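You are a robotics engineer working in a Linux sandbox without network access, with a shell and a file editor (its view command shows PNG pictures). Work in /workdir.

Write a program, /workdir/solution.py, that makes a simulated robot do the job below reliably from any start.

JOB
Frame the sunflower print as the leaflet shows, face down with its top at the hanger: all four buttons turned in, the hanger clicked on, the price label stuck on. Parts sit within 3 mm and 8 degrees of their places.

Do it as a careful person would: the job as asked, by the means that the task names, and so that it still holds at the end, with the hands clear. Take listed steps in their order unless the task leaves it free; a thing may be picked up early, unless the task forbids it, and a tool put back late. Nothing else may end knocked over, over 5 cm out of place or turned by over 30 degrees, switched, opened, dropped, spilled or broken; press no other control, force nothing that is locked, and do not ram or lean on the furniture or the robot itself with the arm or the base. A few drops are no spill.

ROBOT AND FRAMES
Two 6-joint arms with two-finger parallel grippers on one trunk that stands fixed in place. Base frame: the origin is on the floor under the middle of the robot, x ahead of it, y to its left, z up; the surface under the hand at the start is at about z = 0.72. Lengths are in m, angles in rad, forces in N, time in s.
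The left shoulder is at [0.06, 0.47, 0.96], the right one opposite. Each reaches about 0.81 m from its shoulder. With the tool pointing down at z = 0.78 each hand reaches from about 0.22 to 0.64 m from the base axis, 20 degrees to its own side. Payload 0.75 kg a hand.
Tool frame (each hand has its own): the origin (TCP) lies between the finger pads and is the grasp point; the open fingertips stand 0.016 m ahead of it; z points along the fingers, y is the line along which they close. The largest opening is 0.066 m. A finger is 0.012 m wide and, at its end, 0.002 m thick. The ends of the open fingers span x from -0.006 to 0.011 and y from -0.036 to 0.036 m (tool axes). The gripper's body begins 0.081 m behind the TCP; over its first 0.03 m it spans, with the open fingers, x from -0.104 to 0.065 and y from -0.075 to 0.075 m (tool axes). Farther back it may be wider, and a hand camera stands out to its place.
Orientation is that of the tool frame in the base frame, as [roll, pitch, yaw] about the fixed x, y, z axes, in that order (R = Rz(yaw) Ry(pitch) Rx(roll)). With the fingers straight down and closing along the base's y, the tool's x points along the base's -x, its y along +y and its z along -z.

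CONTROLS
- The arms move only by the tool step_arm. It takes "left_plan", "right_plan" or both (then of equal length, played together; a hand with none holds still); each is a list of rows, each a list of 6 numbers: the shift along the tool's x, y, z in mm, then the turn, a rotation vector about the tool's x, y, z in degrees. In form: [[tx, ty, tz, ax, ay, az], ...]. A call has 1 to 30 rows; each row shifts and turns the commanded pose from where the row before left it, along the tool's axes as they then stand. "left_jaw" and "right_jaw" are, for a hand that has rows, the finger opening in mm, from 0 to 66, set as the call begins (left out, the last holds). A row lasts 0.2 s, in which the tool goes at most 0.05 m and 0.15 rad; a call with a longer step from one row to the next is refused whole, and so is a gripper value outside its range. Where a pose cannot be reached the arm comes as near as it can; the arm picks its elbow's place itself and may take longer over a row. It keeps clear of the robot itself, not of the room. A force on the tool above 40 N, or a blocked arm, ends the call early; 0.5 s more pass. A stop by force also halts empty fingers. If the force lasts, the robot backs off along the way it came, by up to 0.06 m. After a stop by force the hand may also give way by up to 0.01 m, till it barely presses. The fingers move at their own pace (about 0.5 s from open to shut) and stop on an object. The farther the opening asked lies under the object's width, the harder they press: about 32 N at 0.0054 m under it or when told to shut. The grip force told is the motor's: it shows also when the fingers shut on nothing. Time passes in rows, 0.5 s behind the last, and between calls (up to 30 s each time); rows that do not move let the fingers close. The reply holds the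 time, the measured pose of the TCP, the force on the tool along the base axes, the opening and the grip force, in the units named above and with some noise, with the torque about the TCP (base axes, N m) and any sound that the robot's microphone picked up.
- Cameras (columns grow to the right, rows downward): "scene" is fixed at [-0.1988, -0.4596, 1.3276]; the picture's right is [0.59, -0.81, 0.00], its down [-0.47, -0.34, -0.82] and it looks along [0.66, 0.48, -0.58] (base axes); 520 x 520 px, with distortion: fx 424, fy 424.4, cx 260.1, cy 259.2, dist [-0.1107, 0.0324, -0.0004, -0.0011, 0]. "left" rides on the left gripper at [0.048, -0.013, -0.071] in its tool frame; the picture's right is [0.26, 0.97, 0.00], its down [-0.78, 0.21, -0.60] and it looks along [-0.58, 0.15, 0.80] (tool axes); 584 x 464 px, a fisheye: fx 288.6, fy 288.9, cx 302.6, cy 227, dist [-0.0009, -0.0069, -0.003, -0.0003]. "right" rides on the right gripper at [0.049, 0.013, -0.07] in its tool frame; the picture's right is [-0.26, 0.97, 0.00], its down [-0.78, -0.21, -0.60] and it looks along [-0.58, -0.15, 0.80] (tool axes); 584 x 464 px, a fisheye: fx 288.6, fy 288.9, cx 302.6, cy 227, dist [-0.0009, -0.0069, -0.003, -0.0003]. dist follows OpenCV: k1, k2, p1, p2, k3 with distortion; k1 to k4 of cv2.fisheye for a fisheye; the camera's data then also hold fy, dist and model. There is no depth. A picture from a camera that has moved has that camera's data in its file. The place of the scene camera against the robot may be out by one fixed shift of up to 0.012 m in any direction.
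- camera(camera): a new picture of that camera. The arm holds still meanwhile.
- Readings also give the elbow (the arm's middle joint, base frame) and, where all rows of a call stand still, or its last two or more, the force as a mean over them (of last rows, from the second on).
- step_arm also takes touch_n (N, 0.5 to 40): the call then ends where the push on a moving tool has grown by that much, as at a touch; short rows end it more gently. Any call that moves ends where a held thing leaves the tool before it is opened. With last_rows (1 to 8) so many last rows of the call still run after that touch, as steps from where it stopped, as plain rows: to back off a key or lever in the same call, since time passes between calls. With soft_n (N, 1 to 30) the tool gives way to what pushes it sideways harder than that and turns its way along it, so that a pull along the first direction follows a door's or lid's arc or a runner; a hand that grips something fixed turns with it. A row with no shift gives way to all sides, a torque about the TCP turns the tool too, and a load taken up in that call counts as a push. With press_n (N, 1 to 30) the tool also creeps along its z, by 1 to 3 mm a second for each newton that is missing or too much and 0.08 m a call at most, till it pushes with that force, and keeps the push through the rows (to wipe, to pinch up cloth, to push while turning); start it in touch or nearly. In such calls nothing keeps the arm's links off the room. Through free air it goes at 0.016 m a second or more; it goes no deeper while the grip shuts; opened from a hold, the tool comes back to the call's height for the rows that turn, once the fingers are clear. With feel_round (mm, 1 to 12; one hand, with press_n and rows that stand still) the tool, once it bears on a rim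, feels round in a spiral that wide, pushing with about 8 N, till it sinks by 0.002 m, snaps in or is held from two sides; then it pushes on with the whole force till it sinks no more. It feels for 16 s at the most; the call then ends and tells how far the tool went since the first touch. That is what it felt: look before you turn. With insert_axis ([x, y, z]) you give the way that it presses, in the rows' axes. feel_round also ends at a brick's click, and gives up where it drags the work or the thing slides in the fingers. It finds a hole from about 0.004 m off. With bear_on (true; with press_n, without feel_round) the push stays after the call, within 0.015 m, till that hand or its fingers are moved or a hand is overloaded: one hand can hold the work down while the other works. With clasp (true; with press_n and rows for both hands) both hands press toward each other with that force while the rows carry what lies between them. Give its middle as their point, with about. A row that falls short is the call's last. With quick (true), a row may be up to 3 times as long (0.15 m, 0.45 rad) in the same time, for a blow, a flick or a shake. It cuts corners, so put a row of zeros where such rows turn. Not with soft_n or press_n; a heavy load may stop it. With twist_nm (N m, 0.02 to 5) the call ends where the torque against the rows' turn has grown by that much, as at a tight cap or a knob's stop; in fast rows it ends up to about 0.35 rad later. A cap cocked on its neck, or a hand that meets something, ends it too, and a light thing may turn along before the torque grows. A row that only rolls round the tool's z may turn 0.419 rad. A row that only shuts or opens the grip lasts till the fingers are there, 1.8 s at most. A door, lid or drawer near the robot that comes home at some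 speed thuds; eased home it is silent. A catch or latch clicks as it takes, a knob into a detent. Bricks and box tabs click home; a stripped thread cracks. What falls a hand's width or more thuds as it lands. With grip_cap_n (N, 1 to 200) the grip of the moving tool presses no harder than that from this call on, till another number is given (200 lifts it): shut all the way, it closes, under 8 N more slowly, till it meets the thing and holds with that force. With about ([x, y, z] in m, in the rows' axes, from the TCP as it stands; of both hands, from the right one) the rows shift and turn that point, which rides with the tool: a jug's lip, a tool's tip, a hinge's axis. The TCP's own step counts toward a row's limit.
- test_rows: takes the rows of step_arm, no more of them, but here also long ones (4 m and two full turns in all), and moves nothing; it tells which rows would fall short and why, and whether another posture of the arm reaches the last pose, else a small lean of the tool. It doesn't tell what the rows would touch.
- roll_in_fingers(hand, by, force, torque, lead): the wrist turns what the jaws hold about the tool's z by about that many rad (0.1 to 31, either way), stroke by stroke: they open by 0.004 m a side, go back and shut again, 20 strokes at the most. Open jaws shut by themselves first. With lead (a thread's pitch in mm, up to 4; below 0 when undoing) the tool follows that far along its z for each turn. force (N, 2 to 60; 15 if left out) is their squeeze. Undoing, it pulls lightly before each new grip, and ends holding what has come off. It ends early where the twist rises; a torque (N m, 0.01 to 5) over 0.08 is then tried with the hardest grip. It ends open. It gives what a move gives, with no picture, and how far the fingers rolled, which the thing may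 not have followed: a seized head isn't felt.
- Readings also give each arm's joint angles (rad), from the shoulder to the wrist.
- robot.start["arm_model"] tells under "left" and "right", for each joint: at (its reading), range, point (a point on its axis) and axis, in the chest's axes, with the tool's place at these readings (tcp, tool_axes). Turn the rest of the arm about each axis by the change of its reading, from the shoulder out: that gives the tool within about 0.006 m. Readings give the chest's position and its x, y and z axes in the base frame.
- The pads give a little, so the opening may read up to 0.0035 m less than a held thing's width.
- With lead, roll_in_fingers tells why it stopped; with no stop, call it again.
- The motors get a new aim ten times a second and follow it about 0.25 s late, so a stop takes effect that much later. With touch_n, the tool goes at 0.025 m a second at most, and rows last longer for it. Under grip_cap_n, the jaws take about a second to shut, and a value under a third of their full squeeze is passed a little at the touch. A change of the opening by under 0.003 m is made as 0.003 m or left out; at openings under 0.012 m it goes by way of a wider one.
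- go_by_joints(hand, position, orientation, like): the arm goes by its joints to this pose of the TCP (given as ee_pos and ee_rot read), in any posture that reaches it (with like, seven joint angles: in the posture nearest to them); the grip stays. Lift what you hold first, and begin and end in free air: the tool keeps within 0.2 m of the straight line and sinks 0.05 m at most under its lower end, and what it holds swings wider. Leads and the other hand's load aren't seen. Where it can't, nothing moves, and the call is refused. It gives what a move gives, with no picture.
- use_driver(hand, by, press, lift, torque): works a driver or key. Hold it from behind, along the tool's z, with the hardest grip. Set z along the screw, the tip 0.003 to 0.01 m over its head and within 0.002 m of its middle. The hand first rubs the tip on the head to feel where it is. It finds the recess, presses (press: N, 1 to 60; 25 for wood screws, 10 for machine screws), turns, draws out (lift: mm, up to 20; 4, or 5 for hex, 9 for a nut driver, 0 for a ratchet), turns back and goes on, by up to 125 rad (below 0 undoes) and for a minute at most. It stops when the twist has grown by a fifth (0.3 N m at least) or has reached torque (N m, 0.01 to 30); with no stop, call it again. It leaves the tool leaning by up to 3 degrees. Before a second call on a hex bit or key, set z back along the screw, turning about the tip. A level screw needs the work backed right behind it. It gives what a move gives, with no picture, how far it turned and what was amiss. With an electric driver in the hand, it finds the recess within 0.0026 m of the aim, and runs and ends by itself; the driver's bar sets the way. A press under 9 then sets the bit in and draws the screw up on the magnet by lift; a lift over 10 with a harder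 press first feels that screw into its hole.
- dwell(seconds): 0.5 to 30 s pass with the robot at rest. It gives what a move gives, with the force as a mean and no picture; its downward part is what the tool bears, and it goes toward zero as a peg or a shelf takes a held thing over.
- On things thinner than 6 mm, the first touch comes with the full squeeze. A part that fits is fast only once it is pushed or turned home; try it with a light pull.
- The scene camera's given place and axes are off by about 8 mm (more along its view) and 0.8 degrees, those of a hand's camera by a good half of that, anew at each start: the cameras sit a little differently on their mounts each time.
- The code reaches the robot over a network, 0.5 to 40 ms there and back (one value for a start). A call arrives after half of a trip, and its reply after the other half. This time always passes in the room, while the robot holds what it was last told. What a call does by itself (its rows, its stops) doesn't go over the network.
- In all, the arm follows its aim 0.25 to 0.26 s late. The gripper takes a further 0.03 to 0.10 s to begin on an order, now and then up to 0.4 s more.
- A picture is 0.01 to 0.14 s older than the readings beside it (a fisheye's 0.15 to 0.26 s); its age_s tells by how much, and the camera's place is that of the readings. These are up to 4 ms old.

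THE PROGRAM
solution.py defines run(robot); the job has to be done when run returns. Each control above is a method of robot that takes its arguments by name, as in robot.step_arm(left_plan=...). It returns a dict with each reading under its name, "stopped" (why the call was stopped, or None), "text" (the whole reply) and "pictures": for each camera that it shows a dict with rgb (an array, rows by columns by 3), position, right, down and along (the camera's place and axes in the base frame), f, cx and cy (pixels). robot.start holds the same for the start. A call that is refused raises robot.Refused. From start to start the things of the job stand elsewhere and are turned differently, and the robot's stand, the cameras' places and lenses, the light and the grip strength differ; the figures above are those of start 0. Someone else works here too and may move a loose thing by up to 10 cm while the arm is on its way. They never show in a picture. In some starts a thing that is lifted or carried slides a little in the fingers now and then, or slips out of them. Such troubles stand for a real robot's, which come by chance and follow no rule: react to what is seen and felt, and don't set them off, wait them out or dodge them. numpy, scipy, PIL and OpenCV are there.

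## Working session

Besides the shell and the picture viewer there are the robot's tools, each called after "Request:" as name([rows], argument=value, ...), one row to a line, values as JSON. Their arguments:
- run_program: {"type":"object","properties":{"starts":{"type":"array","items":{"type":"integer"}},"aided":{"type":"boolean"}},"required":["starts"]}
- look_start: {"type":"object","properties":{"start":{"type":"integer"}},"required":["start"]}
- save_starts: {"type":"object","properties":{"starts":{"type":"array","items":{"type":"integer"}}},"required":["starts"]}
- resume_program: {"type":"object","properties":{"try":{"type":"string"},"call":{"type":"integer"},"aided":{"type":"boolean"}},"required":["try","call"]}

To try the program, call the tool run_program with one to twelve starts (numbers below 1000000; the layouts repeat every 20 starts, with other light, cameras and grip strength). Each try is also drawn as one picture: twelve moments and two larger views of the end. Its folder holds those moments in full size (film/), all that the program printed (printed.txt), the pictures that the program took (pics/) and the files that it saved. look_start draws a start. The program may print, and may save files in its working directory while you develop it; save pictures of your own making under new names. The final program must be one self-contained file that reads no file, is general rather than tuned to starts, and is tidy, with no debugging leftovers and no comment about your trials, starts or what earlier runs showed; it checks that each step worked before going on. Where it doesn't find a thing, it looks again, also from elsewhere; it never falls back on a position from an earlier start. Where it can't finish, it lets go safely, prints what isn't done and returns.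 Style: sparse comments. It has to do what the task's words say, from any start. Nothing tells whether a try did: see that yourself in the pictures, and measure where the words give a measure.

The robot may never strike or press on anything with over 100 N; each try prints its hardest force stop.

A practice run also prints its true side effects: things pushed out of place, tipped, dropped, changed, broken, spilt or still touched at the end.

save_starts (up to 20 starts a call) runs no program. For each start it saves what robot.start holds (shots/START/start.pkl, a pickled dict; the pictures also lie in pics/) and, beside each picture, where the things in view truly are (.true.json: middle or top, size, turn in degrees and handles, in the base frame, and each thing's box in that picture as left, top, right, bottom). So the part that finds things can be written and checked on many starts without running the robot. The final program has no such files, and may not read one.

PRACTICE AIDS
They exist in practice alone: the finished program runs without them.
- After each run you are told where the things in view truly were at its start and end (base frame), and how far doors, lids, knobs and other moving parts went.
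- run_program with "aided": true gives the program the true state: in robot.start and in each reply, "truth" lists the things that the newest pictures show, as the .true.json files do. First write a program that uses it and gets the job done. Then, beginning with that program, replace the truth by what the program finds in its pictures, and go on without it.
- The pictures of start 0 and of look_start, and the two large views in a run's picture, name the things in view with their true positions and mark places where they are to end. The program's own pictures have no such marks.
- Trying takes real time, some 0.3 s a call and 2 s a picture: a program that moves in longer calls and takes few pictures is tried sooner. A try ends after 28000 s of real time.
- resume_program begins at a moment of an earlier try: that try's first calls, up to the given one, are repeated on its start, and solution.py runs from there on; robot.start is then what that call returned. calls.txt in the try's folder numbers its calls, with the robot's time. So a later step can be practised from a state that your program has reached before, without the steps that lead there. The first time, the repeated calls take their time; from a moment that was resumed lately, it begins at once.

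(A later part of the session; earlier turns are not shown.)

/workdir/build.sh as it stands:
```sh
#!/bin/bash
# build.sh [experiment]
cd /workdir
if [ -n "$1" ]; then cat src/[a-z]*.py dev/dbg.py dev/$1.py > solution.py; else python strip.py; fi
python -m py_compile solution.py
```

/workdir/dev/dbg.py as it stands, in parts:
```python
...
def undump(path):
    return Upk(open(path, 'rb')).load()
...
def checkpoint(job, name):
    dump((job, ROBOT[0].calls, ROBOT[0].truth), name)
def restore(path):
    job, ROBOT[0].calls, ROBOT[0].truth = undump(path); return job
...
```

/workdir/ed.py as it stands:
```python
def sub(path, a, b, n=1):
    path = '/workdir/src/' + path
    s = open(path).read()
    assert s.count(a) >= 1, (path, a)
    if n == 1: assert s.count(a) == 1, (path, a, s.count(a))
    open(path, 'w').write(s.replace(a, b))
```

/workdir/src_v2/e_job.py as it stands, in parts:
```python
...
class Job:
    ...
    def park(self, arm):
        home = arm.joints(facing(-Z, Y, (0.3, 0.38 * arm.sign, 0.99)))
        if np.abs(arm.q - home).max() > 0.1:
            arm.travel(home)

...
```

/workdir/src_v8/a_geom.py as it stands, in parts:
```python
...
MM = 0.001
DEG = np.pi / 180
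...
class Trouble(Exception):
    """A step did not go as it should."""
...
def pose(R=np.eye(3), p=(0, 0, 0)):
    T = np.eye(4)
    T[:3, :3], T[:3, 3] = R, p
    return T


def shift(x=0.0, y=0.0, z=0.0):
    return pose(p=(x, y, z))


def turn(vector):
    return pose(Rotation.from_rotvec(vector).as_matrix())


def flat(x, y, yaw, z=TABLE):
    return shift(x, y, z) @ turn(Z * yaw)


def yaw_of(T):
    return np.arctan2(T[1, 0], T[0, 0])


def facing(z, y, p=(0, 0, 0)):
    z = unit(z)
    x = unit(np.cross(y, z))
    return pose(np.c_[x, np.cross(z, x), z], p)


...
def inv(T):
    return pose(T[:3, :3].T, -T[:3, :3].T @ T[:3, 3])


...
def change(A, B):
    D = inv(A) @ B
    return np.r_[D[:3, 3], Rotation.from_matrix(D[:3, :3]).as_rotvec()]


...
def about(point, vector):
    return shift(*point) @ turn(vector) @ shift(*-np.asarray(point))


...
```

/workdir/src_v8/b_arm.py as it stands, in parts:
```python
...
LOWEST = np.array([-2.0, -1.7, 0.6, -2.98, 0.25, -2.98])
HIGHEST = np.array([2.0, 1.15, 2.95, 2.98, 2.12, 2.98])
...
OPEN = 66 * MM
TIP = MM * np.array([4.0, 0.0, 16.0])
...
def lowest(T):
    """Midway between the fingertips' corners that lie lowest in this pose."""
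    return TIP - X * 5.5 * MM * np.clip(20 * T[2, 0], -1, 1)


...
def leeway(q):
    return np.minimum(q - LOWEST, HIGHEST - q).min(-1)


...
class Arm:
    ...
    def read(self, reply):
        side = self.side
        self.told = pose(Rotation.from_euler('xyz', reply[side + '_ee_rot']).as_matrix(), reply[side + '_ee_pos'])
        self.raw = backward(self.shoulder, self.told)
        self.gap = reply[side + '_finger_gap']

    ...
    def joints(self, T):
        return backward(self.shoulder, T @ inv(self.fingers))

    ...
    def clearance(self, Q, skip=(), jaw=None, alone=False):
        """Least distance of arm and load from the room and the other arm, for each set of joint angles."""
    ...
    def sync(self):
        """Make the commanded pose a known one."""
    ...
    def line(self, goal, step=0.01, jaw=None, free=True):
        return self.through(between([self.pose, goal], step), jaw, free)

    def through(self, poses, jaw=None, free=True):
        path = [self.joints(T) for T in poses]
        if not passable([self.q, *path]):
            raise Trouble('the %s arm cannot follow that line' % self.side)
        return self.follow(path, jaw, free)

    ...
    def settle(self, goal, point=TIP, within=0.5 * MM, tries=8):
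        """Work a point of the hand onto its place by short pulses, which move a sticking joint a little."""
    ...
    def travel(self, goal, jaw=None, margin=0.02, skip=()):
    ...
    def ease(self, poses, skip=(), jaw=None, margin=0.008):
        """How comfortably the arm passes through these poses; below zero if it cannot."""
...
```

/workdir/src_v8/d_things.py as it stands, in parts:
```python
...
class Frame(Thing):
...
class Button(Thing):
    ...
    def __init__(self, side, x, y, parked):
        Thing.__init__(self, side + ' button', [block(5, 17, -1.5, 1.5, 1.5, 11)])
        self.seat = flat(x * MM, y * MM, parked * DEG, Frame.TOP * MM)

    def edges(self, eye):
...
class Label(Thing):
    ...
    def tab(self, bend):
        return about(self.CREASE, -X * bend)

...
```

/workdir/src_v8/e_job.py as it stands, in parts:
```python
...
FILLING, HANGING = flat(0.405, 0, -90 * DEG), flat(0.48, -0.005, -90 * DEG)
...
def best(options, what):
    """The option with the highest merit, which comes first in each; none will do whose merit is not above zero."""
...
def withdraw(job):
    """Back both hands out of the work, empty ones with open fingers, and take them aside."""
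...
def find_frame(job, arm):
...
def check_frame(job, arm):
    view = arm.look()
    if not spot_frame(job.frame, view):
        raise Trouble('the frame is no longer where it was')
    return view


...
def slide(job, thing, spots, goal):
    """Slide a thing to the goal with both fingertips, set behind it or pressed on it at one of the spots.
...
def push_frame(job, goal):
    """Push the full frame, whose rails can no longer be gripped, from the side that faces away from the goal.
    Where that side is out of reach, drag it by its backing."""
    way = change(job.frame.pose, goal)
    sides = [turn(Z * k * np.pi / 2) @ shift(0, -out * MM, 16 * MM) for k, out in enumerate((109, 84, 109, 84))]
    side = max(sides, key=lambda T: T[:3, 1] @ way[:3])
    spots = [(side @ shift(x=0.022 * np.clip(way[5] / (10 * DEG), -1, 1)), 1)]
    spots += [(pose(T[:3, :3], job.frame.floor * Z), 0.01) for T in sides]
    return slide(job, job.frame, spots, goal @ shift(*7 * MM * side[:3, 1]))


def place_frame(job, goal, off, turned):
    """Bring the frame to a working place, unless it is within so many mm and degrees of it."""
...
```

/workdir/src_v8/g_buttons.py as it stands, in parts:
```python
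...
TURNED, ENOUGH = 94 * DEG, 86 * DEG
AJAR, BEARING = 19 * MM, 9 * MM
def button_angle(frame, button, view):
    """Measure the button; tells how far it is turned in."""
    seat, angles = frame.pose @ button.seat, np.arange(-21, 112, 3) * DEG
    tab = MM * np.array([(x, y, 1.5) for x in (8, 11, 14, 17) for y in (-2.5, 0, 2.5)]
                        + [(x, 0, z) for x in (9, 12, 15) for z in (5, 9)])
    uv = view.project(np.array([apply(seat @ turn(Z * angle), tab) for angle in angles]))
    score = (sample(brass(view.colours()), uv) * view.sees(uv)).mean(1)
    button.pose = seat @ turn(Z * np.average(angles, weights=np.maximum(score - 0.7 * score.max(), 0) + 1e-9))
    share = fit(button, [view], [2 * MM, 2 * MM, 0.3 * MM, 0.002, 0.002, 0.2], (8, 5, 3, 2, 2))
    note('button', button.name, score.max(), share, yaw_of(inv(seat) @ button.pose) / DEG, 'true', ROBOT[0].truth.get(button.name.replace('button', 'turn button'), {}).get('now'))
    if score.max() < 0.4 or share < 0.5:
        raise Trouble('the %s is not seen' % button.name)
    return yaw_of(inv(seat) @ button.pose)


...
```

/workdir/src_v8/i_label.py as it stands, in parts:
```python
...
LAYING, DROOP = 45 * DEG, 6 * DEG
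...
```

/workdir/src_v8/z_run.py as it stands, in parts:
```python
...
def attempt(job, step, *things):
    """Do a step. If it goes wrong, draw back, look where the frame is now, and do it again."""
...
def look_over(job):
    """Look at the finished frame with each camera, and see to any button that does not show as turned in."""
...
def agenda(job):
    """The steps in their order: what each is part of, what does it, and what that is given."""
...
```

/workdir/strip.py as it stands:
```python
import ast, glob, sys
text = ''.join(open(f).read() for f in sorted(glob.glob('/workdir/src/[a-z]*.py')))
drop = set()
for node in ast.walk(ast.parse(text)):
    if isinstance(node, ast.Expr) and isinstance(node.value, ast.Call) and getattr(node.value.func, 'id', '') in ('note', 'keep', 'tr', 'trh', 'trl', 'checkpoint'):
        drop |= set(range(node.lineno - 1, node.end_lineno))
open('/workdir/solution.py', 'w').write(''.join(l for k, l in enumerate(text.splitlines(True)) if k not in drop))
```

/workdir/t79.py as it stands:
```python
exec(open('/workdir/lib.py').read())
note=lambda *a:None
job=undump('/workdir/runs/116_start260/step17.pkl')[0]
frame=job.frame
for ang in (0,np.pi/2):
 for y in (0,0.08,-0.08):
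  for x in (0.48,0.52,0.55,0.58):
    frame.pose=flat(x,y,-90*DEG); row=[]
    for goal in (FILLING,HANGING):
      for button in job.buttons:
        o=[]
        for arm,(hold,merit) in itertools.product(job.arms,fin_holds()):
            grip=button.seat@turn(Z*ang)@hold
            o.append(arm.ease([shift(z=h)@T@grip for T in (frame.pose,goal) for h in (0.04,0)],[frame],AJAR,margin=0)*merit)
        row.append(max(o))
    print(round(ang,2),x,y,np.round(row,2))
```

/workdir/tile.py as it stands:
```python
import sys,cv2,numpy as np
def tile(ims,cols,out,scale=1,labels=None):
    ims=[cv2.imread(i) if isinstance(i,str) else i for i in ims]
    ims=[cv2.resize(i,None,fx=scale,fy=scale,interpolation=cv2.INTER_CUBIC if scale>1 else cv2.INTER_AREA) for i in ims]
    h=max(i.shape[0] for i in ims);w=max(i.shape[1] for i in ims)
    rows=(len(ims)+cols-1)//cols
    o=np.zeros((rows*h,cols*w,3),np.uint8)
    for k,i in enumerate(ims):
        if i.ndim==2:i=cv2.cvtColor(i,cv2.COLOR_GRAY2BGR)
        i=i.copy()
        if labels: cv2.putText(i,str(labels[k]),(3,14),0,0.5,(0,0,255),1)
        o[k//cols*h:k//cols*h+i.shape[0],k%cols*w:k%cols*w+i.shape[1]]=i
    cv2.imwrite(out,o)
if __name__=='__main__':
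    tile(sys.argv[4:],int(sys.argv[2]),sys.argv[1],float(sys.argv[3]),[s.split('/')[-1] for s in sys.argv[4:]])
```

```bash
cd /workdir && cat ed.py && python - <<'E'
from ed import sub
sub('e_job.py','''    """Push the full frame, whose rails can no longer be gripped, from the side that faces away from the goal.
    Where that side is out of reach, drag it by its backing."""
    way = change(job.frame.pose, goal)
    sides = [turn(Z * k * np.pi / 2) @ shift(0, -out * MM, 16 * MM) for k, out in enumerate((109, 84, 109, 84))]
    side = max(sides, key=lambda T: T[:3, 1] @ way[:3])
    spots = [(side @ shift(x=0.022 * np.clip(way[5] / (10 * DEG), -1, 1)), 1)]
    spots += [(pose(T[:3, :3], job.frame.floor * Z), 0.01) for T in sides]
    return slide(job, job.frame, spots, goal @ shift(*7 * MM * side[:3, 1]))
''','''    """Push the full frame, whose rails can no longer be gripped, from the side that faces away from the goal.
    Its far side is out of reach, so toward the robot it is towed instead."""
    way = change(job.frame.pose, goal)
    sides = [turn(Z * k * np.pi / 2) @ shift(0, -out * MM, 16 * MM) for k, out in enumerate((109, 84, 109, 84))]
    side = max(sides, key=lambda T: T[:3, 1] @ way[:3])
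    if (job.frame.pose @ side)[0, 1] < -0.7:
        return tow_frame(job, goal)
    spot = side @ shift(x=0.022 * np.clip(way[5] / (10 * DEG), -1, 1))
    return slide(job, job.frame, [(spot, 1)], goal @ shift(*7 * MM * side[:3, 1]))
''')
sub('d_things.py','''        self.seat = flat(x * MM, y * MM, parked * DEG, Frame.TOP * MM)
''','''        self.seat, self.angle = flat(x * MM, y * MM, parked * DEG, Frame.TOP * MM), 0.0
''')
s=open('src/g_buttons.py').read()
i=s.index('    return yaw_of(inv(seat) @ button.pose)\n')
s=s[:i]+'''    button.angle = yaw_of(inv(seat) @ button.pose)
    return button.angle


def fin_holds():
    """The hand's poses on a button, closing on its fin, each with its merit."""
    for half, lean in itertools.product((1, -1), (0, 15, -15, 25, -25, 35, -35)):
        hold = shift((12 - lean / 15) * MM, 0, 3.5 * MM) @ turn(Y * lean * DEG) @ facing(-Z, Y * half)
        yield hold @ shift(*-TIP) @ shift(z=-5 * MM * abs(np.sin(lean * DEG))), 1 - abs(lean) / 55


def over_button(job, arm, button, hold, angle):
    """Bring the hand above a button that is thought to stand at this angle, and measure it."""
    arm.travel(arm.joints(shift(z=0.04) @ job.frame.pose @ button.seat @ turn(Z * angle) @ hold), OPEN)
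    button_angle(job.frame, button, check_frame(job, arm))


def pinch_fin(arm, goal):
    """Tells whether the fingers have shut on nothing wider than the fin."""
    for height in (0.012, 0):
        arm.line(shift(z=height) @ goal, 0.005, AJAR)
        arm.settle(shift(z=height) @ goal, within=MM, tries=5)
    arm.grip(0)
    note('fin', arm.gap / MM)
    return arm.gap < 0.01


def leave_fin(arm):
    arm.grip(max(AJAR, arm.gap + 4 * MM))
    arm.line(shift(z=0.04) @ arm.pose)


def tow_frame(job, goal):
    """Draw the frame to the goal by a button's fin."""
    frame, options = job.frame, []
    for arm, button, (hold, merit) in itertools.product(job.empty_hands, job.buttons, fin_holds()):
        grip = button.seat @ turn(Z * button.angle) @ hold
        poses = [shift(z=h) @ T @ grip for T in (frame.pose, goal) for h in (0.04, 0)]
        options.append((arm.ease(poses, [frame], AJAR, margin=0) * merit, arm, button, hold))
    arm, button, hold = best(options, frame.name)
    arm.other.park()
    over_button(job, arm, button, hold, button.angle)
    if pinch_fin(arm, button.pose @ hold):
        arm.line(goal @ inv(frame.pose) @ button.pose @ hold, 0.005, free=False)
        frame.pose = goal
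    leave_fin(arm)
    return arm


def turn_button(job, button):
    """Pinch the button's fin and turn it about its rivet, bearing down so that the frame stays."""
    frame, options = job.frame, []
    place_frame(job, FILLING, 45, 35)
    for arm, (hold, merit) in itertools.product(job.arms, fin_holds()):
        arc = [frame.pose @ button.seat @ turn(Z * angle) @ hold for angle in np.linspace(0, TURNED, 5)]
        poses = [shift(z=0.04) @ arc[0], *arc, shift(z=0.04) @ arc[-1]]
        options.append((arm.ease(poses, [frame], AJAR, margin=0) * merit, arm, hold))
    arm, hold = best(options, button.name)
    arm.other.park()
    over_button(job, arm, button, hold, 0)
    for more in (0, 3 * DEG, 6 * DEG, 9 * DEG):
        if button.angle > ENOUGH:
            break
        if pinch_fin(arm, button.pose @ hold):
            steps = np.linspace(0, TURNED + more - button.angle, 4 + int((TURNED - button.angle) / (6 * DEG)))
            arm.through([button.pose @ flat(0, 0, step, -BEARING) @ hold for step in (0, 0, *steps)], free=False)
        else:
            hold = shift(z=2 * MM) @ hold
        leave_fin(arm)
        over_button(job, arm, button, hold, np.pi / 2)
    arm.park()
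    if button.angle <= ENOUGH:
        raise Trouble('the %s did not turn in' % button.name)
'''
open('src/g_buttons.py','w').write(s)
E
./build.sh drag; python t79.py
```

```text
def sub(path, a, b, n=1):
    path = '/workdir/src/' + path
    s = open(path).read()
    assert s.count(a) >= 1, (path, a)
    if n == 1: assert s.count(a) == 1, (path, a, s.count(a))
    open(path, 'w').write(s.replace(a, b))
0 0.48 0 [-0.36  0.56  0.36  0.36 -0.36  0.56  0.36  0.35]
0 0.52 0 [-0.36  0.46  0.28  0.27 -0.36  0.46  0.28  0.27]
0 0.55 0 [-0.36  0.37  0.2   0.2  -0.36  0.37  0.2   0.2 ]
0 0.58 0 [-0.36  0.31  0.12  0.12 -0.36  0.31  0.12  0.12]
0 0.48 0.08 [ 0.18  0.39  0.12  0.55 -0.36  0.34  0.12  0.35]
0 0.52 0.08 [-0.36  0.38  0.11  0.44 -0.36  0.26 -0.36  0.35]
0 0.55 0.08 [-0.36  0.32 -0.36  0.37 -0.36  0.26 -0.36  0.35]
0 0.58 0.08 [-0.36  0.25 -0.36  0.29 -0.36  0.25 -0.36  0.29]
0 0.48 -0.08 [-0.36  0.69  0.54  0.11 -0.36  0.57  0.37  0.11]
0 0.52 -0.08 [-0.36  0.65  0.43  0.11 -0.36  0.57  0.34 -0.36]
0 0.55 -0.08 [-0.36  0.58  0.37 -0.36 -0.36  0.57  0.37 -0.36]
0 0.58 -0.08 [-0.36  0.5   0.3  -0.36 -0.36  0.5   0.3  -0.36]
1.57 0.48 0 [-0.36  0.5   0.36  0.31 -0.36  0.5   0.36  0.29]
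1.57 0.52 0 [-0.36  0.39  0.26  0.19 -0.36  0.39  0.26  0.19]
1.57 0.55 0 [-0.36  0.31  0.17 -0.36 -0.36  0.33  0.17 -0.36]
1.57 0.58 0 [-0.36  0.24 -0.36 -0.36 -0.36  0.26 -0.36 -0.36]
1.57 0.48 0.08 [ 0.23  0.37  0.29  0.5  -0.36  0.23  0.18  0.29]
1.57 0.52 0.08 [ 0.16  0.37  0.22  0.36 -0.36  0.18  0.12  0.29]
1.57 0.55 0.08 [-0.36  0.3   0.11  0.26 -0.36  0.18  0.11  0.26]
1.57 0.58 0.08 [-0.36  0.22 -0.36  0.11 -0.36  0.18 -0.36  0.11]
1.57 0.48 -0.08 [ 0.17  0.64  0.55  0.24 -0.36  0.51  0.37  0.11]
1.57 0.52 -0.08 [ 0.11  0.61  0.45  0.12 -0.36  0.51  0.37 -0.36]
1.57 0.55 -0.08 [-0.36  0.53  0.33 -0.36 -0.36  0.51  0.33 -0.36]
1.57 0.58 -0.08 [-0.36  0.44  0.24 -0.36 -0.36  0.44  0.24 -0.36]
```

```bash
cd /workdir && cat > dev/tow.py <<'E'
@experiment
def run(robot):
    job = restore('/workdir/runs/116_start260/step17.pkl')
    for b in job.buttons: b.angle = np.pi / 2
    for arm in job.arms:
        arm.read(robot.start); arm.jaw = OPEN
    for arm in job.arms:
        arm.sync()
    job.frame.pose = HANGING
    find_frame(job, job.left); withdraw(job)
    steps = agenda(job)
    for k, (_, step, *things) in list(enumerate(steps))[18:]:
        attempt(job, step, *things)
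        checkpoint(job, 'step%d' % k)
    note('JOB END')
    place_frame(job, FILLING, 12, 5)
    look_over(job)
    note('END')
E
./build.sh tow
```

```text
(no output)
```

Request:
resume_program(try="115_start260", call=458, aided=true)

```text
start 260: the program ran to its end; ended at 1392 s after 242 calls; force stops 0; side effects: none; picture: runs/119_start260/film.png
truly, at the start (base frame, m): picture frame middle [0.453, -0.057, 0.728], turned -94.0 degrees; glass pane middle [0.439, 0.305, 0.802], turned -77.0 degrees; window mat middle [0.488, -0.243, 0.802], turned -73.0 degrees; sunflower print middle [0.637, 0.324, 0.802], turned -94.0 degrees; backing board middle [0.593, -0.299, 0.802], turned -93.0 degrees; price label middle [0.278, -0.319, 0.795], turned -69.0 degrees; picture hanger middle [0.364, 0.143, 0.725], turned 173.0 degrees; label feeder middle [0.32, -0.303, 0.757], turned -69.0 degrees; sheet holder middle [0.486, -0.244, 0.731], turned -73.0 degrees; left turn button middle [0.459, 0.003, 0.741], turned to 0.0 degrees (shut 0.0, open 90.0); top turn button middle [0.364, -0.103, 0.741], turned to 0.0 degrees (shut 0.0, open 90.0); right turn button middle [0.447, -0.117, 0.741], turned to 0.0 degrees (shut 0.0, open 90.0); sheet holder middle [0.593, -0.299, 0.731], turned -93.0 degrees; hanger block middle [0.34, 0.29, 0.729], turned -90.0 degrees; bottom turn button middle [0.539, -0.043, 0.741], turned to 0.0 degrees (shut 0.0, open 90.0); sheet holder middle [0.44, 0.305, 0.731], turned -77.0 degrees
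truly, at the end (base frame, m): picture frame middle [0.409, -0.001, 0.728], turned -91.0 degrees; backing board middle [0.409, -0.001, 0.733], turned -91.0 degrees; price label middle [0.409, 0.0, 0.735], turned -92.0 degrees; picture hanger middle [0.317, 0.0, 0.738], turned 89.0 degrees; label feeder middle [0.32, -0.303, 0.757], turned -69.0 degrees; hanger block middle [0.34, 0.29, 0.729], turned -90.0 degrees; sheet holder middle [0.441, 0.306, 0.731], turned -77.0 degrees; sheet holder middle [0.486, -0.244, 0.731], turned -74.0 degrees; sheet holder middle [0.595, -0.299, 0.731], turned -90.0 degrees; top turn button middle [0.333, -0.042, 0.741], turned to 90.0 degrees (shut 0.0, open 90.0); sheet holder middle [0.634, 0.324, 0.731], turned -94.0 degrees; right turn button middle [0.396, -0.052, 0.741], turned to 90.0 degrees (shut 0.0, open 90.0); left turn button middle [0.422, 0.049, 0.741], turned to 90.0 degrees (shut 0.0, open 90.0)
truly, parts that move: left turn button turns from 0 (shut) to 90 (open) degrees: 0 at the start, 0 to 90 on the way, 90 at the end; top turn button turns from 0 (shut) to 90 (open) degrees: 0 at the start, 0 to 90 on the way, 90 at the end; right turn button turns from 0 (shut) to 90 (open) degrees: 0 at the start, 0 to 90 on the way, 90 at the end; bottom turn button turns from 0 (shut) to 90 (open) degrees: 0 at the start, 0 to 90 on the way, 90 at the end
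```

```bash
cd /workdir && grep -v "settle\|dumped" runs/119_start260/notes.txt | cut -c1-190 | head -120
```

```text
[309 939s]   moved picture frame [0.43, 0.002, 0.728] -82.0 -> [0.501, -0.017, 0.728] -91.0 tilt 0
[309 939s]   moved backing board [0.429, 0.001, 0.733] -82.0 -> [0.5, -0.017, 0.733] -91.0 tilt 0
[312 945s] frame 0.909 [0.51, 0.98, 0.98] [498.7161 -16.4504 720.3779] -90.610
[313 951s] best frame 0.504
[316 960s]   moved window mat [0.43, 0.001, 0.729] -82.0 -> [0.5, -0.017, 0.729] -91.0 tilt 0
[316 960s]   moved sunflower print [0.43, 0.001, 0.731] -82.0 -> [0.5, -0.017, 0.731] -91.0 tilt 0
[316 960s] frame 0.983 [0.54, 0.54, 0.55] [499.5364 -16.2228 721.4463] -90.026
[316 960s] button top button 1.000 1.000 89.801 true 90.000
[329 974s] fin 2.000
[330 976s]   moved picture frame [0.501, -0.016, 0.728] -91.0 -> [0.486, -0.009, 0.728] -92.0 tilt 0
[330 976s]   moved window mat [0.5, -0.016, 0.729] -91.0 -> [0.486, -0.009, 0.729] -92.0 tilt 0
[330 976s]   moved sunflower print [0.5, -0.016, 0.731] -91.0 -> [0.486, -0.009, 0.731] -92.0 tilt 0
[330 976s]   moved backing board [0.5, -0.016, 0.734] -91.0 -> [0.486, -0.009, 0.733] -92.0 tilt 0
[334 982s] frame 0.921 [0.97, 0.97, 0.98] [484.2988  -9.009  719.3167] -91.863
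[338 997s] glints [[358.0, 142.0]] [0.19]
[340 1001s] hanger 0.574 [0.91, 0.71] [0.3635 0.1385 0.7233] 173.257
[340 1001s]   truth picture hanger {'centre': [0.363, 0.138, 0.725], 'yaw': 173.0, 'tilt': 90, 'foot_top_z': [0.72, 0.73]}
[343 1011s] hanger 0.916 [0.74, 0.58] [0.3629 0.1344 0.7244] 173.729
[343 1011s]   truth picture hanger {'centre': [0.363, 0.138, 0.725], 'yaw': 173.0, 'tilt': 90, 'foot_top_z': [0.72, 0.73]}
[354 1023s] gap 21.100
[355 1025s]   moved picture hanger [0.364, 0.137, 0.725] 173.0 -> [0.366, 0.135, 0.765] 173.0 tilt 90
[356 1032s]   moved picture hanger [0.366, 0.135, 0.765] 173.0 -> [0.321, 0.06, 0.842] 120.0 tilt 42
[357 1037s]   moved picture hanger [0.321, 0.06, 0.842] 120.0 -> [0.393, -0.008, 0.769] 87.0 tilt 1
[358 1037s] frame 0.936 [0.53, 0.53, 0.53] [485.7666  -8.1082 720.2356] -91.520
[362 1045s] watch [0.86 0.92] [ -0.    1.5  -0.1 -23.6   0.   -0.9] at [  2.6 -92.7  48.9] frame [485.8  -8.4 720.2] -91.535
[362 1045s]   true in frame picture hanger [  3.2 -91.9  51. ] 179.000 1 [0.762, 0.78] [0.486, -0.009, 0.728] -92.000
[362 1045s] slipped [  1.3  -0.    1.    0.  -28.2  -0. ]
[363 1050s]   moved picture hanger [0.394, -0.009, 0.771] 87.0 -> [0.395, -0.005, 0.75] 88.0 tilt 0
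[375 1059s] watch [0.85 0.93] [ -0.   -0.1   0.5 -23.2   0.2  -1.5] at [  0.8 -91.7  30.4] frame [485.9  -8.4 720.5] -91.554
[375 1059s]   true in frame picture hanger [  1.2 -91.   32. ] 180.000 1 [0.743, 0.761] [0.486, -0.009, 0.728] -92.000
[375 1059s] slipped [  1.   -0.    1.4   0.  -51.5  -0. ]
[385 1069s] watch [0.87 0.92] [ -0.    0.1   0.2 -47.8  -1.   -1.2] at [  0.4 -91.2  24.2] frame [485.5  -8.2 720.4] -91.404
[385 1069s]   true in frame picture hanger [  0.2 -91.   26. ] 180.000 2 [0.736, 0.755] [0.486, -0.009, 0.728] -92.000
[385 1069s] slipped [  1.2  -0.    2.    0.  -99.2  -0. ]
[397 1081s] watch [0.86 0.9 ] [-0.  -0.2 -0.1 -3.3 -0.2 -1.1] at [ -0.1 -91.3  18.9] frame [485.7  -8.9 720.3] -91.279
[397 1081s]   true in frame picture hanger [  0.2 -91.   20. ] 180.000 3 [0.731, 0.749] [0.486, -0.01, 0.728] -92.000
[397 1081s] slipped [   1.2   -0.     1.8    0.  -102.6   -0. ]
[397 1081s] to seat [ 0.1 -0.3  2.7 -2.7 11.4  7. ]
[402 1088s] placed [0.87 0.96] [-0.1 -0.   1.2  1.  18.9  8.3]
[402 1088s]   true in frame picture hanger [  0.2 -92.   20. ] 180.000 0 [0.731, 0.748] [0.487, -0.01, 0.728] -92.000
[402 1088s] best spot to press 0.442
[406 1102s] frame 0.969 [0.42, 0.42, 0.42] [485.0249  -9.8495 720.4515] -91.583
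[412 1110s] SOUND heard: snap
[413 1111s] dab [-8.3, -11.5, 16.2] [ 1.3352 -3.149  -7.3338] True
[417 1123s]   true in frame picture hanger [  0.2 -92.   18. ] 180.000 0 [0.73, 0.747] [0.487, -0.01, 0.728] -92.000
[419 1126s] label 0.859 1.000 [ 0.2783 -0.3192  0.7975] -68.844
[419 1126s]   truth price label {'centre': [0.278, -0.319, 0.795], 'yaw': -69.0, 'tilt': 0, 'foot_top_z': [0.795, 0.796]}
[419 1126s] scoop 74.000
[421 1131s] label 0.863 0.978 [ 0.2772 -0.3196  0.7964] -68.993
[421 1131s]   truth price label {'centre': [0.278, -0.319, 0.795], 'yaw': -69.0, 'tilt': 0, 'foot_top_z': [0.795, 0.796]}
[421 1131s] beside [-0.4332 -0.4261 -0.4292 -0.4309]
[431 1147s]   moved price label [0.278, -0.319, 0.795] -69.0 -> [0.289, -0.315, 0.808] -69.0 tilt 0
[432 1147s] flat 0.778 [ 0.0071  0.1814  0.3505  5.3623 -3.6682  0.2167]
[432 1147s]   truth price label {'centre': [0.289, -0.315, 0.808], 'yaw': -69.0, 'tilt': 0, 'foot_top_z': [0.795, 0.821]}
[446 1166s]   moved price label [0.286, -0.316, 0.807] -69.0 -> [0.292, -0.316, 0.857] -69.0 tilt 75
[447 1166s] flat 0.031 [-1.0106  0.2205  0.0457  0.1667 -0.1098  4.0826]
[447 1166s]   truth price label {'centre': [0.292, -0.316, 0.857], 'yaw': -69.0, 'tilt': 75, 'foot_top_z': [0.821, 0.893]}
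[447 1166s] label gap 0.000
[447 1166s]   truth price label {'centre': [0.292, -0.316, 0.857], 'yaw': -69.0, 'tilt': 75, 'foot_top_z': [0.821, 0.893]}
[448 1172s]   moved price label [0.292, -0.316, 0.857] -69.0 -> [0.488, -0.055, 0.814] -89.0 tilt 54
[449 1175s]   moved price label [0.488, -0.055, 0.814] -89.0 -> [0.497, -0.008, 0.788] -92.0 tilt 48
[452 1182s] watch [0.86 1.  ] [-1.  -0.   0.9 35.  -5.2  2. ] at [-3.3 12.  71.3] frame [485.6  -9.4 720.6] -91.376
[452 1182s]   true in frame price label [-3.4 10.9 69. ] 0.000 48 [0.762, 0.817] [0.487, -0.01, 0.728] -92.000
[453 1182s] frame 0.909 [0.76, 0.76, 0.77] [485.3273  -9.0241 721.7137] -91.228
[454 1186s]   moved price label [0.498, -0.007, 0.789] -92.0 -> [0.498, -0.008, 0.774] -92.0 tilt 50
[455 1190s]   moved price label [0.498, -0.008, 0.774] -92.0 -> [0.489, -0.009, 0.745] -92.0 tilt 2
[456 1190s] frame 0.957 [0.69, 0.66, 0.69] [484.7328  -9.325  722.3377] -91.360
[456 1190s] label miss 1.000 [-0.7767 -0.5445] -0.362
[456 1190s]   true in frame price label [-1.1  3.  25. ] 0.000 2 [0.735, 0.755] [0.486, -0.01, 0.728] -92.000
[460 1196s] frame 0.936 [0.78, 0.77, 0.78] [484.5393  -9.5694 722.1184] -91.315
[460 1196s] label miss 1.000 [-0.966 -0.662] -0.439
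[460 1196s]   true in frame price label [-1. -1. 16.] 0.000 2 [0.735, 0.737] [0.486, -0.01, 0.728] -92.000
[460 1196s] best spot to press 0.122
[463 1210s] frame 0.946 [0.64, 0.64, 0.64] [484.4524  -9.9606 720.4312] -91.556
[471 1221s] dab [10.1, 13.6, 15.7] [ 2.196  -2.6675 -3.6069] True
[480 1232s] dab [16.6, 18.7, 12.4] [ 2.2315  0.0915 -5.3768] True
[489 1242s] dab [7.1, 10.5, 12.9] [ 1.2667  0.1983 -3.5301] True
[498 1253s] dab [-3.5, -5.9, 13.7] [ 0.9185 -1.2608 -3.4781] True
[505 1261s] dab [3.9, 2.0, 14.4] [ 2.04   -0.4603 -4.1787] True
[512 1270s] dab [7.0, 10.5, 14.4] [ 2.4803 -0.4162 -2.5115] True
[518 1289s] frame 0.889 [0.87, 0.87, 0.87] [485.2661  -8.8932 720.9474] -91.696
[518 1289s] label miss 1.000 [-0.6026 -0.5837] -0.022
[518 1289s]   true in frame price label [-1. -0. 15.] 0.000 0 [0.735, 0.735] [0.486, -0.01, 0.728] -92.000
[521 1301s] frame 0.926 [0.99, 0.99, 0.99] [484.2512  -9.5921 720.2761] -91.734
[522 1307s] hung True 1.000
[522 1307s] button bottom button 0.700 0.667 90.964 true 90.000
[522 1307s] button top button 0.931 0.984 86.148 true 90.000
[522 1307s] button right button 0.928 0.714 89.735 true 90.000
[522 1307s] button left button 0.900 0.510 89.891 true 90.000
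[524 1314s] frame 0.922 [0.92, 0.92, 0.92] [484.9237 -10.0853 720.1644] -91.748
[525 1320s] hung True 1.000
[525 1320s] JOB END
[525 1320s] best frame 0.514
[528 1329s] frame 0.952 [0.52, 0.52, 0.52] [484.734   -9.0831 720.7151] -91.525
[528 1329s] button top button 0.997 1.000 90.405 true 90.000
[535 1338s] fin 2.000
[536 1342s]   moved picture frame [0.486, -0.009, 0.728] -92.0 -> [0.409, -0.001, 0.728] -91.0 tilt 0
[536 1342s]   moved backing board [0.486, -0.009, 0.733] -93.0 -> [0.409, -0.001, 0.733] -91.0 tilt 0
[536 1342s]   moved price label [0.486, -0.008, 0.735] -93.0 -> [0.409, 0.0, 0.735] -92.0 tilt 0
[536 1342s]   moved picture hanger [0.395, -0.006, 0.738] 88.0 -> [0.318, 0.0, 0.738] 89.0 tilt 0
[540 1349s] frame 0.921 [0.97, 0.97, 0.97] [407.7587  -2.1558 719.2667] -90.753
[544 1365s] frame 0.931 [0.98, 0.98, 0.98] [406.9142  -0.2221 719.7767] -90.328
[545 1371s] hung True 1.000
[545 1371s] button bottom button 0.719 0.679 92.476 true 90.000
[545 1371s] button top button 0.926 0.903 83.820 true 90.000
[545 1371s] button right button 0.928 0.714 90.340 true 90.000
[545 1371s] button left button 0.903 0.549 91.020 true 90.000
[548 1381s] frame 0.934 [0.98, 0.98, 0.98] [407.9497  -2.0468 719.3544] -90.674
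[550 1392s] hung True 1.000
[550 1392s] button top button 0.928 0.903 85.513 true 90.000
[550 1392s] END
```

View /workdir/runs/119_start260/film.png

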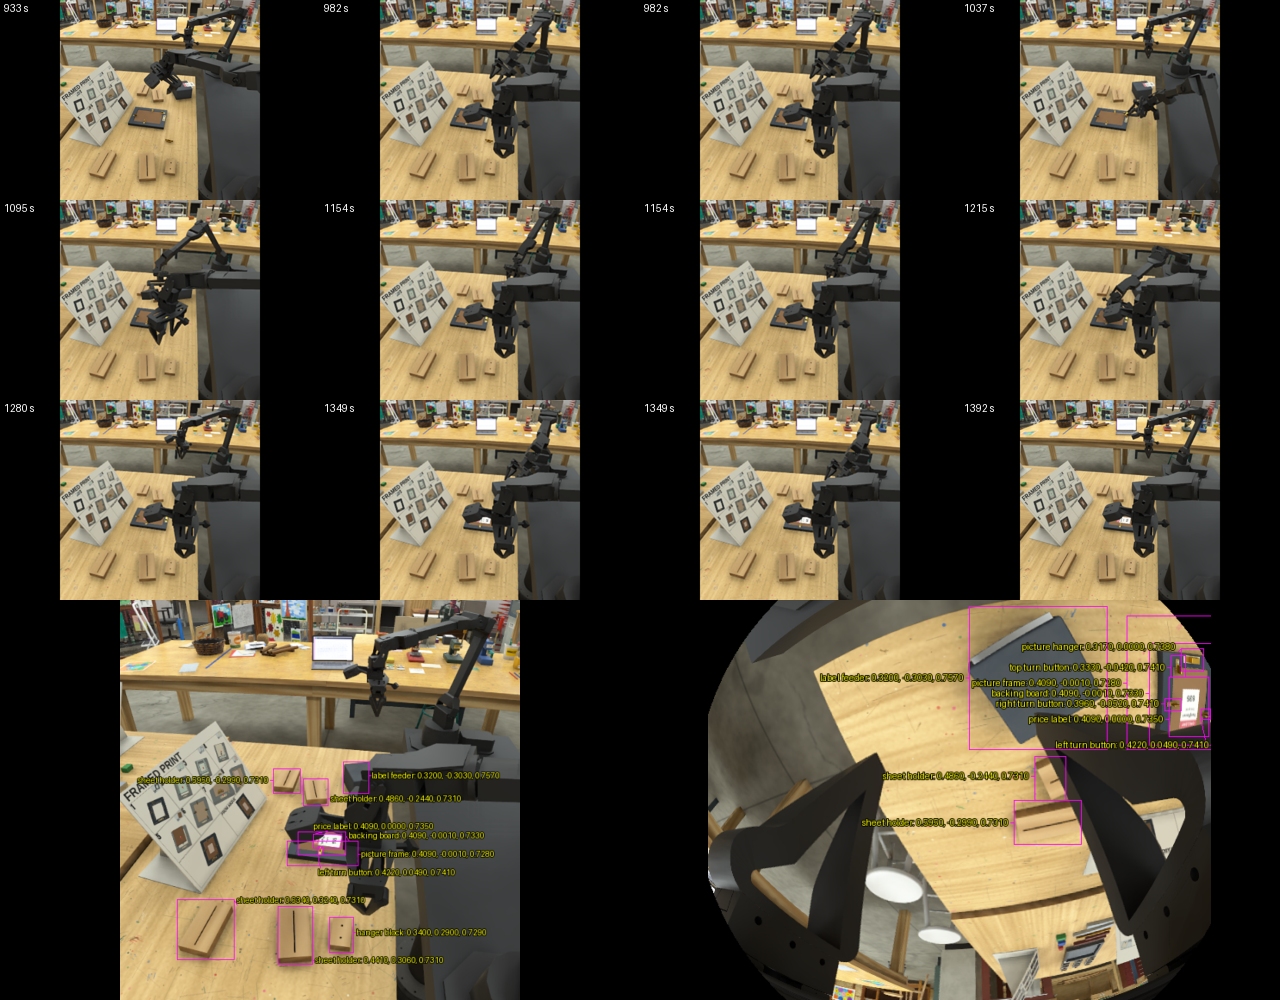

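```bash
cd /workdir && cat > t80.py <<'E'
exec(open('/workdir/lib.py').read())
note=lambda *a:None
job=undump('/workdir/runs/119_start260/label_taken.pkl')[0]; frame=job.frame; L,R=job.arms; ll=R.load; label=job.label
def hand(height, raised=LAYING + DROOP):
    return frame.pose @ flat(0,0, frame.floor + height * MM) @ about(label.HEAD, -X * raised) @ label.tab(LAYING + DROOP - raised) @ inv(ll[1])
def dabs(spots,jaw):
    o=[]
    for arm, lean, half in itertools.product(job.arms, (0, 15, 25, 35, 45), (1, -1)):
        touch = turn(X * lean * DEG) @ facing(-Z, X * half); touch = touch @ shift(*-lowest(touch))
        o.append(arm.ease([frame.pose @ shift(*spot + Z * h) @ touch for spot in spots for h in (0.04, 0)], [frame], jaw, margin=0))
    return max(o)
for yaw in (-90,-105,-75):
 for y in (-0.005,0.02,-0.03):
  for x in (0.43,0.45,0.47,0.48,0.49,0.5,0.52):
    frame.pose=flat(x,y,yaw*DEG); R.load=ll
    Q=np.array([R.joints(T) for T in (hand(25),hand(0),hand(0,0.4),hand(2,0),shift(*-0.02*frame.pose[:3,1])@hand(2,0))])
    cl=R.clearance(Q,[frame],0,alone=True).min(); R.load=None
    touch = turn(Z * 13 * DEG) @ turn(-Y * 45 * DEG) @ facing(-Z, -X)
    pb=leeway(np.array([L.joints(frame.pose @ shift(-0.052, 0.04, z) @ touch @ shift(*-lowest(touch))) for z in (0.045, 0.006)])).min()
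    print(yaw,y,x,'lay',leeway(Q).round(2),np.minimum(Q-LOWEST,HIGHEST-Q).argmin(1),'room %.3f peel %.2f press %.2f'%(cl,pb,dabs([np.array([0,k*MM,frame.floor]) for k in (31,-31)],0.026)))
E
python t80.py
```

```text
-90 -0.005 0.43 lay [-0.4 -0.4 -0.4 -0.4 -0.4] [2 2 2 2 2] room 0.157 peel 0.25 press 0.36
-90 -0.005 0.45 lay [-0.4 -0.4 -0.4 -0.4 -0.4] [2 2 2 2 2] room 0.156 peel 0.23 press 0.33
-90 -0.005 0.47 lay [-0.4 -0.4 -0.4 -0.4 -0.4] [2 2 2 2 2] room 0.154 peel 0.18 press 0.29
-90 -0.005 0.48 lay [-0.4 -0.4 -0.4 -0.4 -0.4] [2 2 2 2 2] room 0.153 peel 0.16 press 0.27
-90 -0.005 0.49 lay [-0.4 -0.4 -0.4 -0.4 -0.4] [2 2 2 2 2] room 0.152 peel 0.14 press 0.24
-90 -0.005 0.5 lay [-0.4 -0.4 -0.4 -0.4 -0.4] [2 2 2 2 2] room 0.152 peel 0.11 press 0.17
-90 -0.005 0.52 lay [-0.4 -0.4 -0.4 -0.4 -0.4] [2 2 2 2 2] room 0.150 peel 0.06 press -1.00
-90 0.02 0.43 lay [-0.4 -0.4 -0.4 -0.4 -0.4] [2 2 2 2 2] room 0.153 peel 0.27 press 0.40
-90 0.02 0.45 lay [-0.4 -0.4 -0.4 -0.4 -0.4] [2 2 2 2 2] room 0.152 peel 0.26 press 0.37
-90 0.02 0.47 lay [-0.4 -0.4 -0.4 -0.4 -0.4] [2 2 2 2 2] room 0.150 peel 0.22 press 0.33
-90 0.02 0.48 lay [-0.4 -0.4 -0.4 -0.4 -0.4] [2 2 2 2 2] room 0.149 peel 0.20 press 0.32
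-90 0.02 0.49 lay [-0.4 -0.4 -0.4 -0.4 -0.4] [2 2 2 2 2] room 0.148 peel 0.17 press 0.29
-90 0.02 0.5 lay [-0.4 -0.4 -0.4 -0.4 -0.4] [2 2 2 2 2] room 0.148 peel 0.15 press 0.27
-90 0.02 0.52 lay [-0.4 -0.4 -0.4 -0.4 -0.4] [2 2 2 2 2] room 0.146 peel 0.10 press -1.00
-90 -0.03 0.43 lay [-0.4 -0.4 -0.4 -0.4 -0.4] [2 2 2 2 2] room 0.162 peel 0.23 press 0.43
-90 -0.03 0.45 lay [-0.4 -0.4 -0.4 -0.4 -0.4] [2 2 2 2 2] room 0.160 peel 0.19 press 0.40
-90 -0.03 0.47 lay [-0.4 -0.4 -0.4 -0.4 -0.4] [2 2 2 2 2] room 0.158 peel 0.15 press 0.36
-90 -0.03 0.48 lay [-0.4 -0.4 -0.4 -0.4 -0.4] [2 2 2 2 2] room 0.157 peel 0.12 press 0.34
-90 -0.03 0.49 lay [-0.4 -0.4 -0.4 -0.4 -0.4] [2 2 2 2 2] room 0.157 peel 0.10 press 0.32
-90 -0.03 0.5 lay [-0.4 -0.4 -0.4 -0.4 -0.4] [2 2 2 2 2] room 0.156 peel 0.07 press 0.30
-90 -0.03 0.52 lay [-0.4 -0.4 -0.4 -0.4 -0.4] [2 2 2 2 2] room 0.154 peel 0.01 press 0.25
-105 -0.005 0.43 lay [-0.4 -0.4 -0.4 -0.4 -0.4] [2 2 2 2 2] room 0.149 peel 0.14 press 0.41
-105 -0.005 0.45 lay [-0.4 -0.4 -0.4 -0.4 -0.4] [2 2 2 2 2] room 0.148 peel 0.09 press 0.37
-105 -0.005 0.47 lay [-0.4 -0.4 -0.4 -0.4 -0.4] [2 2 2 2 2] room 0.146 peel 0.03 press 0.34
-105 -0.005 0.48 lay [-0.4 -0.4 -0.4 -0.4 -0.4] [2 2 2 2 2] room 0.145 peel -0.00 press 0.32
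-105 -0.005 0.49 lay [-0.4 -0.4 -0.4 -0.4 -0.4] [2 2 2 2 2] room 0.144 peel -0.04 press 0.30
-105 -0.005 0.5 lay [-0.4 -0.4 -0.4 -0.4 -0.4] [2 2 2 2 2] room 0.144 peel -0.09 press 0.28
-105 -0.005 0.52 lay [-0.4 -0.4 -0.4 -0.4 -0.4] [2 2 2 2 2] room 0.142 peel -0.22 press 0.23
-105 0.02 0.43 lay [-0.4 -0.4 -0.4 -0.4 -0.4] [2 2 2 2 2] room 0.145 peel 0.18 press 0.46
-105 0.02 0.45 lay [-0.4 -0.4 -0.4 -0.4 -0.4] [2 2 2 2 2] room 0.143 peel 0.13 press 0.44
-105 0.02 0.47 lay [-0.4 -0.4 -0.4 -0.4 -0.4] [2 2 2 2 2] room 0.142 peel 0.08 press 0.40
-105 0.02 0.48 lay [-0.4 -0.4 -0.4 -0.4 -0.4] [2 2 2 2 2] room 0.141 peel 0.04 press 0.39
-105 0.02 0.49 lay [-0.4 -0.4 -0.4 -0.4 -0.4] [2 2 2 2 2] room 0.140 peel 0.01 press 0.37
-105 0.02 0.5 lay [-0.4 -0.4 -0.4 -0.4 -0.4] [2 2 2 2 2] room 0.140 peel -0.03 press 0.35
-105 0.02 0.52 lay [-0.4 -0.4 -0.4 -0.4 -0.4] [2 2 2 2 2] room 0.138 peel -0.12 press 0.30
-105 -0.03 0.43 lay [-0.4 -0.4 -0.4 -0.4 -0.4] [2 2 2 2 2] room 0.153 peel 0.10 press 0.36
-105 -0.03 0.45 lay [-0.4 -0.4 -0.4 -0.4 -0.4] [2 2 2 2 2] room 0.152 peel 0.04 press 0.32
-105 -0.03 0.47 lay [-0.4 -0.4 -0.4 -0.4 -0.4] [2 2 2 2 2] room 0.150 peel -0.02 press 0.28
-105 -0.03 0.48 lay [-0.4 -0.4 -0.4 -0.4 -0.4] [2 2 2 2 2] room 0.149 peel -0.06 press 0.25
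-105 -0.03 0.49 lay [-0.4 -0.4 -0.4 -0.4 -0.4] [2 2 2 2 2] room 0.149 peel -0.11 press 0.22
-105 -0.03 0.5 lay [-0.4 -0.4 -0.4 -0.4 -0.4] [2 2 2 2 2] room 0.148 peel -0.17 press -1.00
-105 -0.03 0.52 lay [-0.4 -0.4 -0.4 -0.4 -0.4] [2 2 2 2 2] room 0.146 peel -0.40 press -1.00
-75 -0.005 0.43 lay [-0.4 -0.4 -0.4 -0.4 -0.4] [2 2 2 2 2] room 0.165 peel 0.03 press 0.43
-75 -0.005 0.45 lay [-0.4 -0.4 -0.4 -0.4 -0.4] [2 2 2 2 2] room 0.163 peel 0.04 press 0.40
-75 -0.005 0.47 lay [-0.4 -0.4 -0.4 -0.4 -0.4] [2 2 2 2 2] room 0.161 peel 0.06 press 0.37
-75 -0.005 0.48 lay [-0.4 -0.4 -0.4 -0.4 -0.4] [2 2 2 2 2] room 0.160 peel 0.07 press 0.35
-75 -0.005 0.49 lay [-0.4 -0.4 -0.4 -0.4 -0.4] [2 2 2 2 2] room 0.159 peel 0.08 press 0.33
-75 -0.005 0.5 lay [-0.4 -0.4 -0.4 -0.4 -0.4] [2 2 2 2 2] room 0.158 peel 0.09 press 0.31
-75 -0.005 0.52 lay [-0.4 -0.4 -0.4 -0.4 -0.4] [2 2 2 2 2] room 0.156 peel 0.11 press 0.26
-75 0.02 0.43 lay [-0.4 -0.4 -0.4 -0.4 -0.4] [2 2 2 2 2] room 0.161 peel 0.07 press 0.37
-75 0.02 0.45 lay [-0.4 -0.4 -0.4 -0.4 -0.4] [2 2 2 2 2] room 0.159 peel 0.08 press 0.33
-75 0.02 0.47 lay [-0.4 -0.4 -0.4 -0.4 -0.4] [2 2 2 2 2] room 0.157 peel 0.09 press 0.30
-75 0.02 0.48 lay [-0.4 -0.4 -0.4 -0.4 -0.4] [2 2 2 2 2] room 0.156 peel 0.10 press 0.27
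-75 0.02 0.49 lay [-0.4 -0.4 -0.4 -0.4 -0.4] [2 2 2 2 2] room 0.155 peel 0.11 press 0.25
-75 0.02 0.5 lay [-0.4 -0.4 -0.4 -0.4 -0.4] [2 2 2 2 2] room 0.154 peel 0.11 press 0.23
-75 0.02 0.52 lay [-0.4 -0.4 -0.4 -0.4 -0.4] [2 2 2 2 2] room 0.152 peel 0.13 press -1.00
-75 -0.03 0.43 lay [-0.4 -0.4 -0.4 -0.4 -0.4] [2 2 2 2 2] room 0.169 peel -0.01 press 0.49
-75 -0.03 0.45 lay [-0.4 -0.4 -0.4 -0.4 -0.4] [2 2 2 2 2] room 0.167 peel 0.01 press 0.46
-75 -0.03 0.47 lay [-0.4 -0.4 -0.4 -0.4 -0.4] [2 2 2 2 2] room 0.165 peel 0.03 press 0.43
-75 -0.03 0.48 lay [-0.4 -0.4 -0.4 -0.4 -0.4] [2 2 2 2 2] room 0.164 peel 0.04 press 0.41
-75 -0.03 0.49 lay [-0.4 -0.4 -0.4 -0.4 -0.4] [2 2 2 2 2] room 0.163 peel 0.05 press 0.39
-75 -0.03 0.5 lay [-0.4 -0.4 -0.4 -0.4 -0.4] [2 2 2 2 2] room 0.162 peel 0.07 press 0.37
-75 -0.03 0.52 lay [-0.4 -0.4 -0.4 -0.4 -0.4] [2 2 2 2 2] room 0.160 peel 0.10 press 0.33
```

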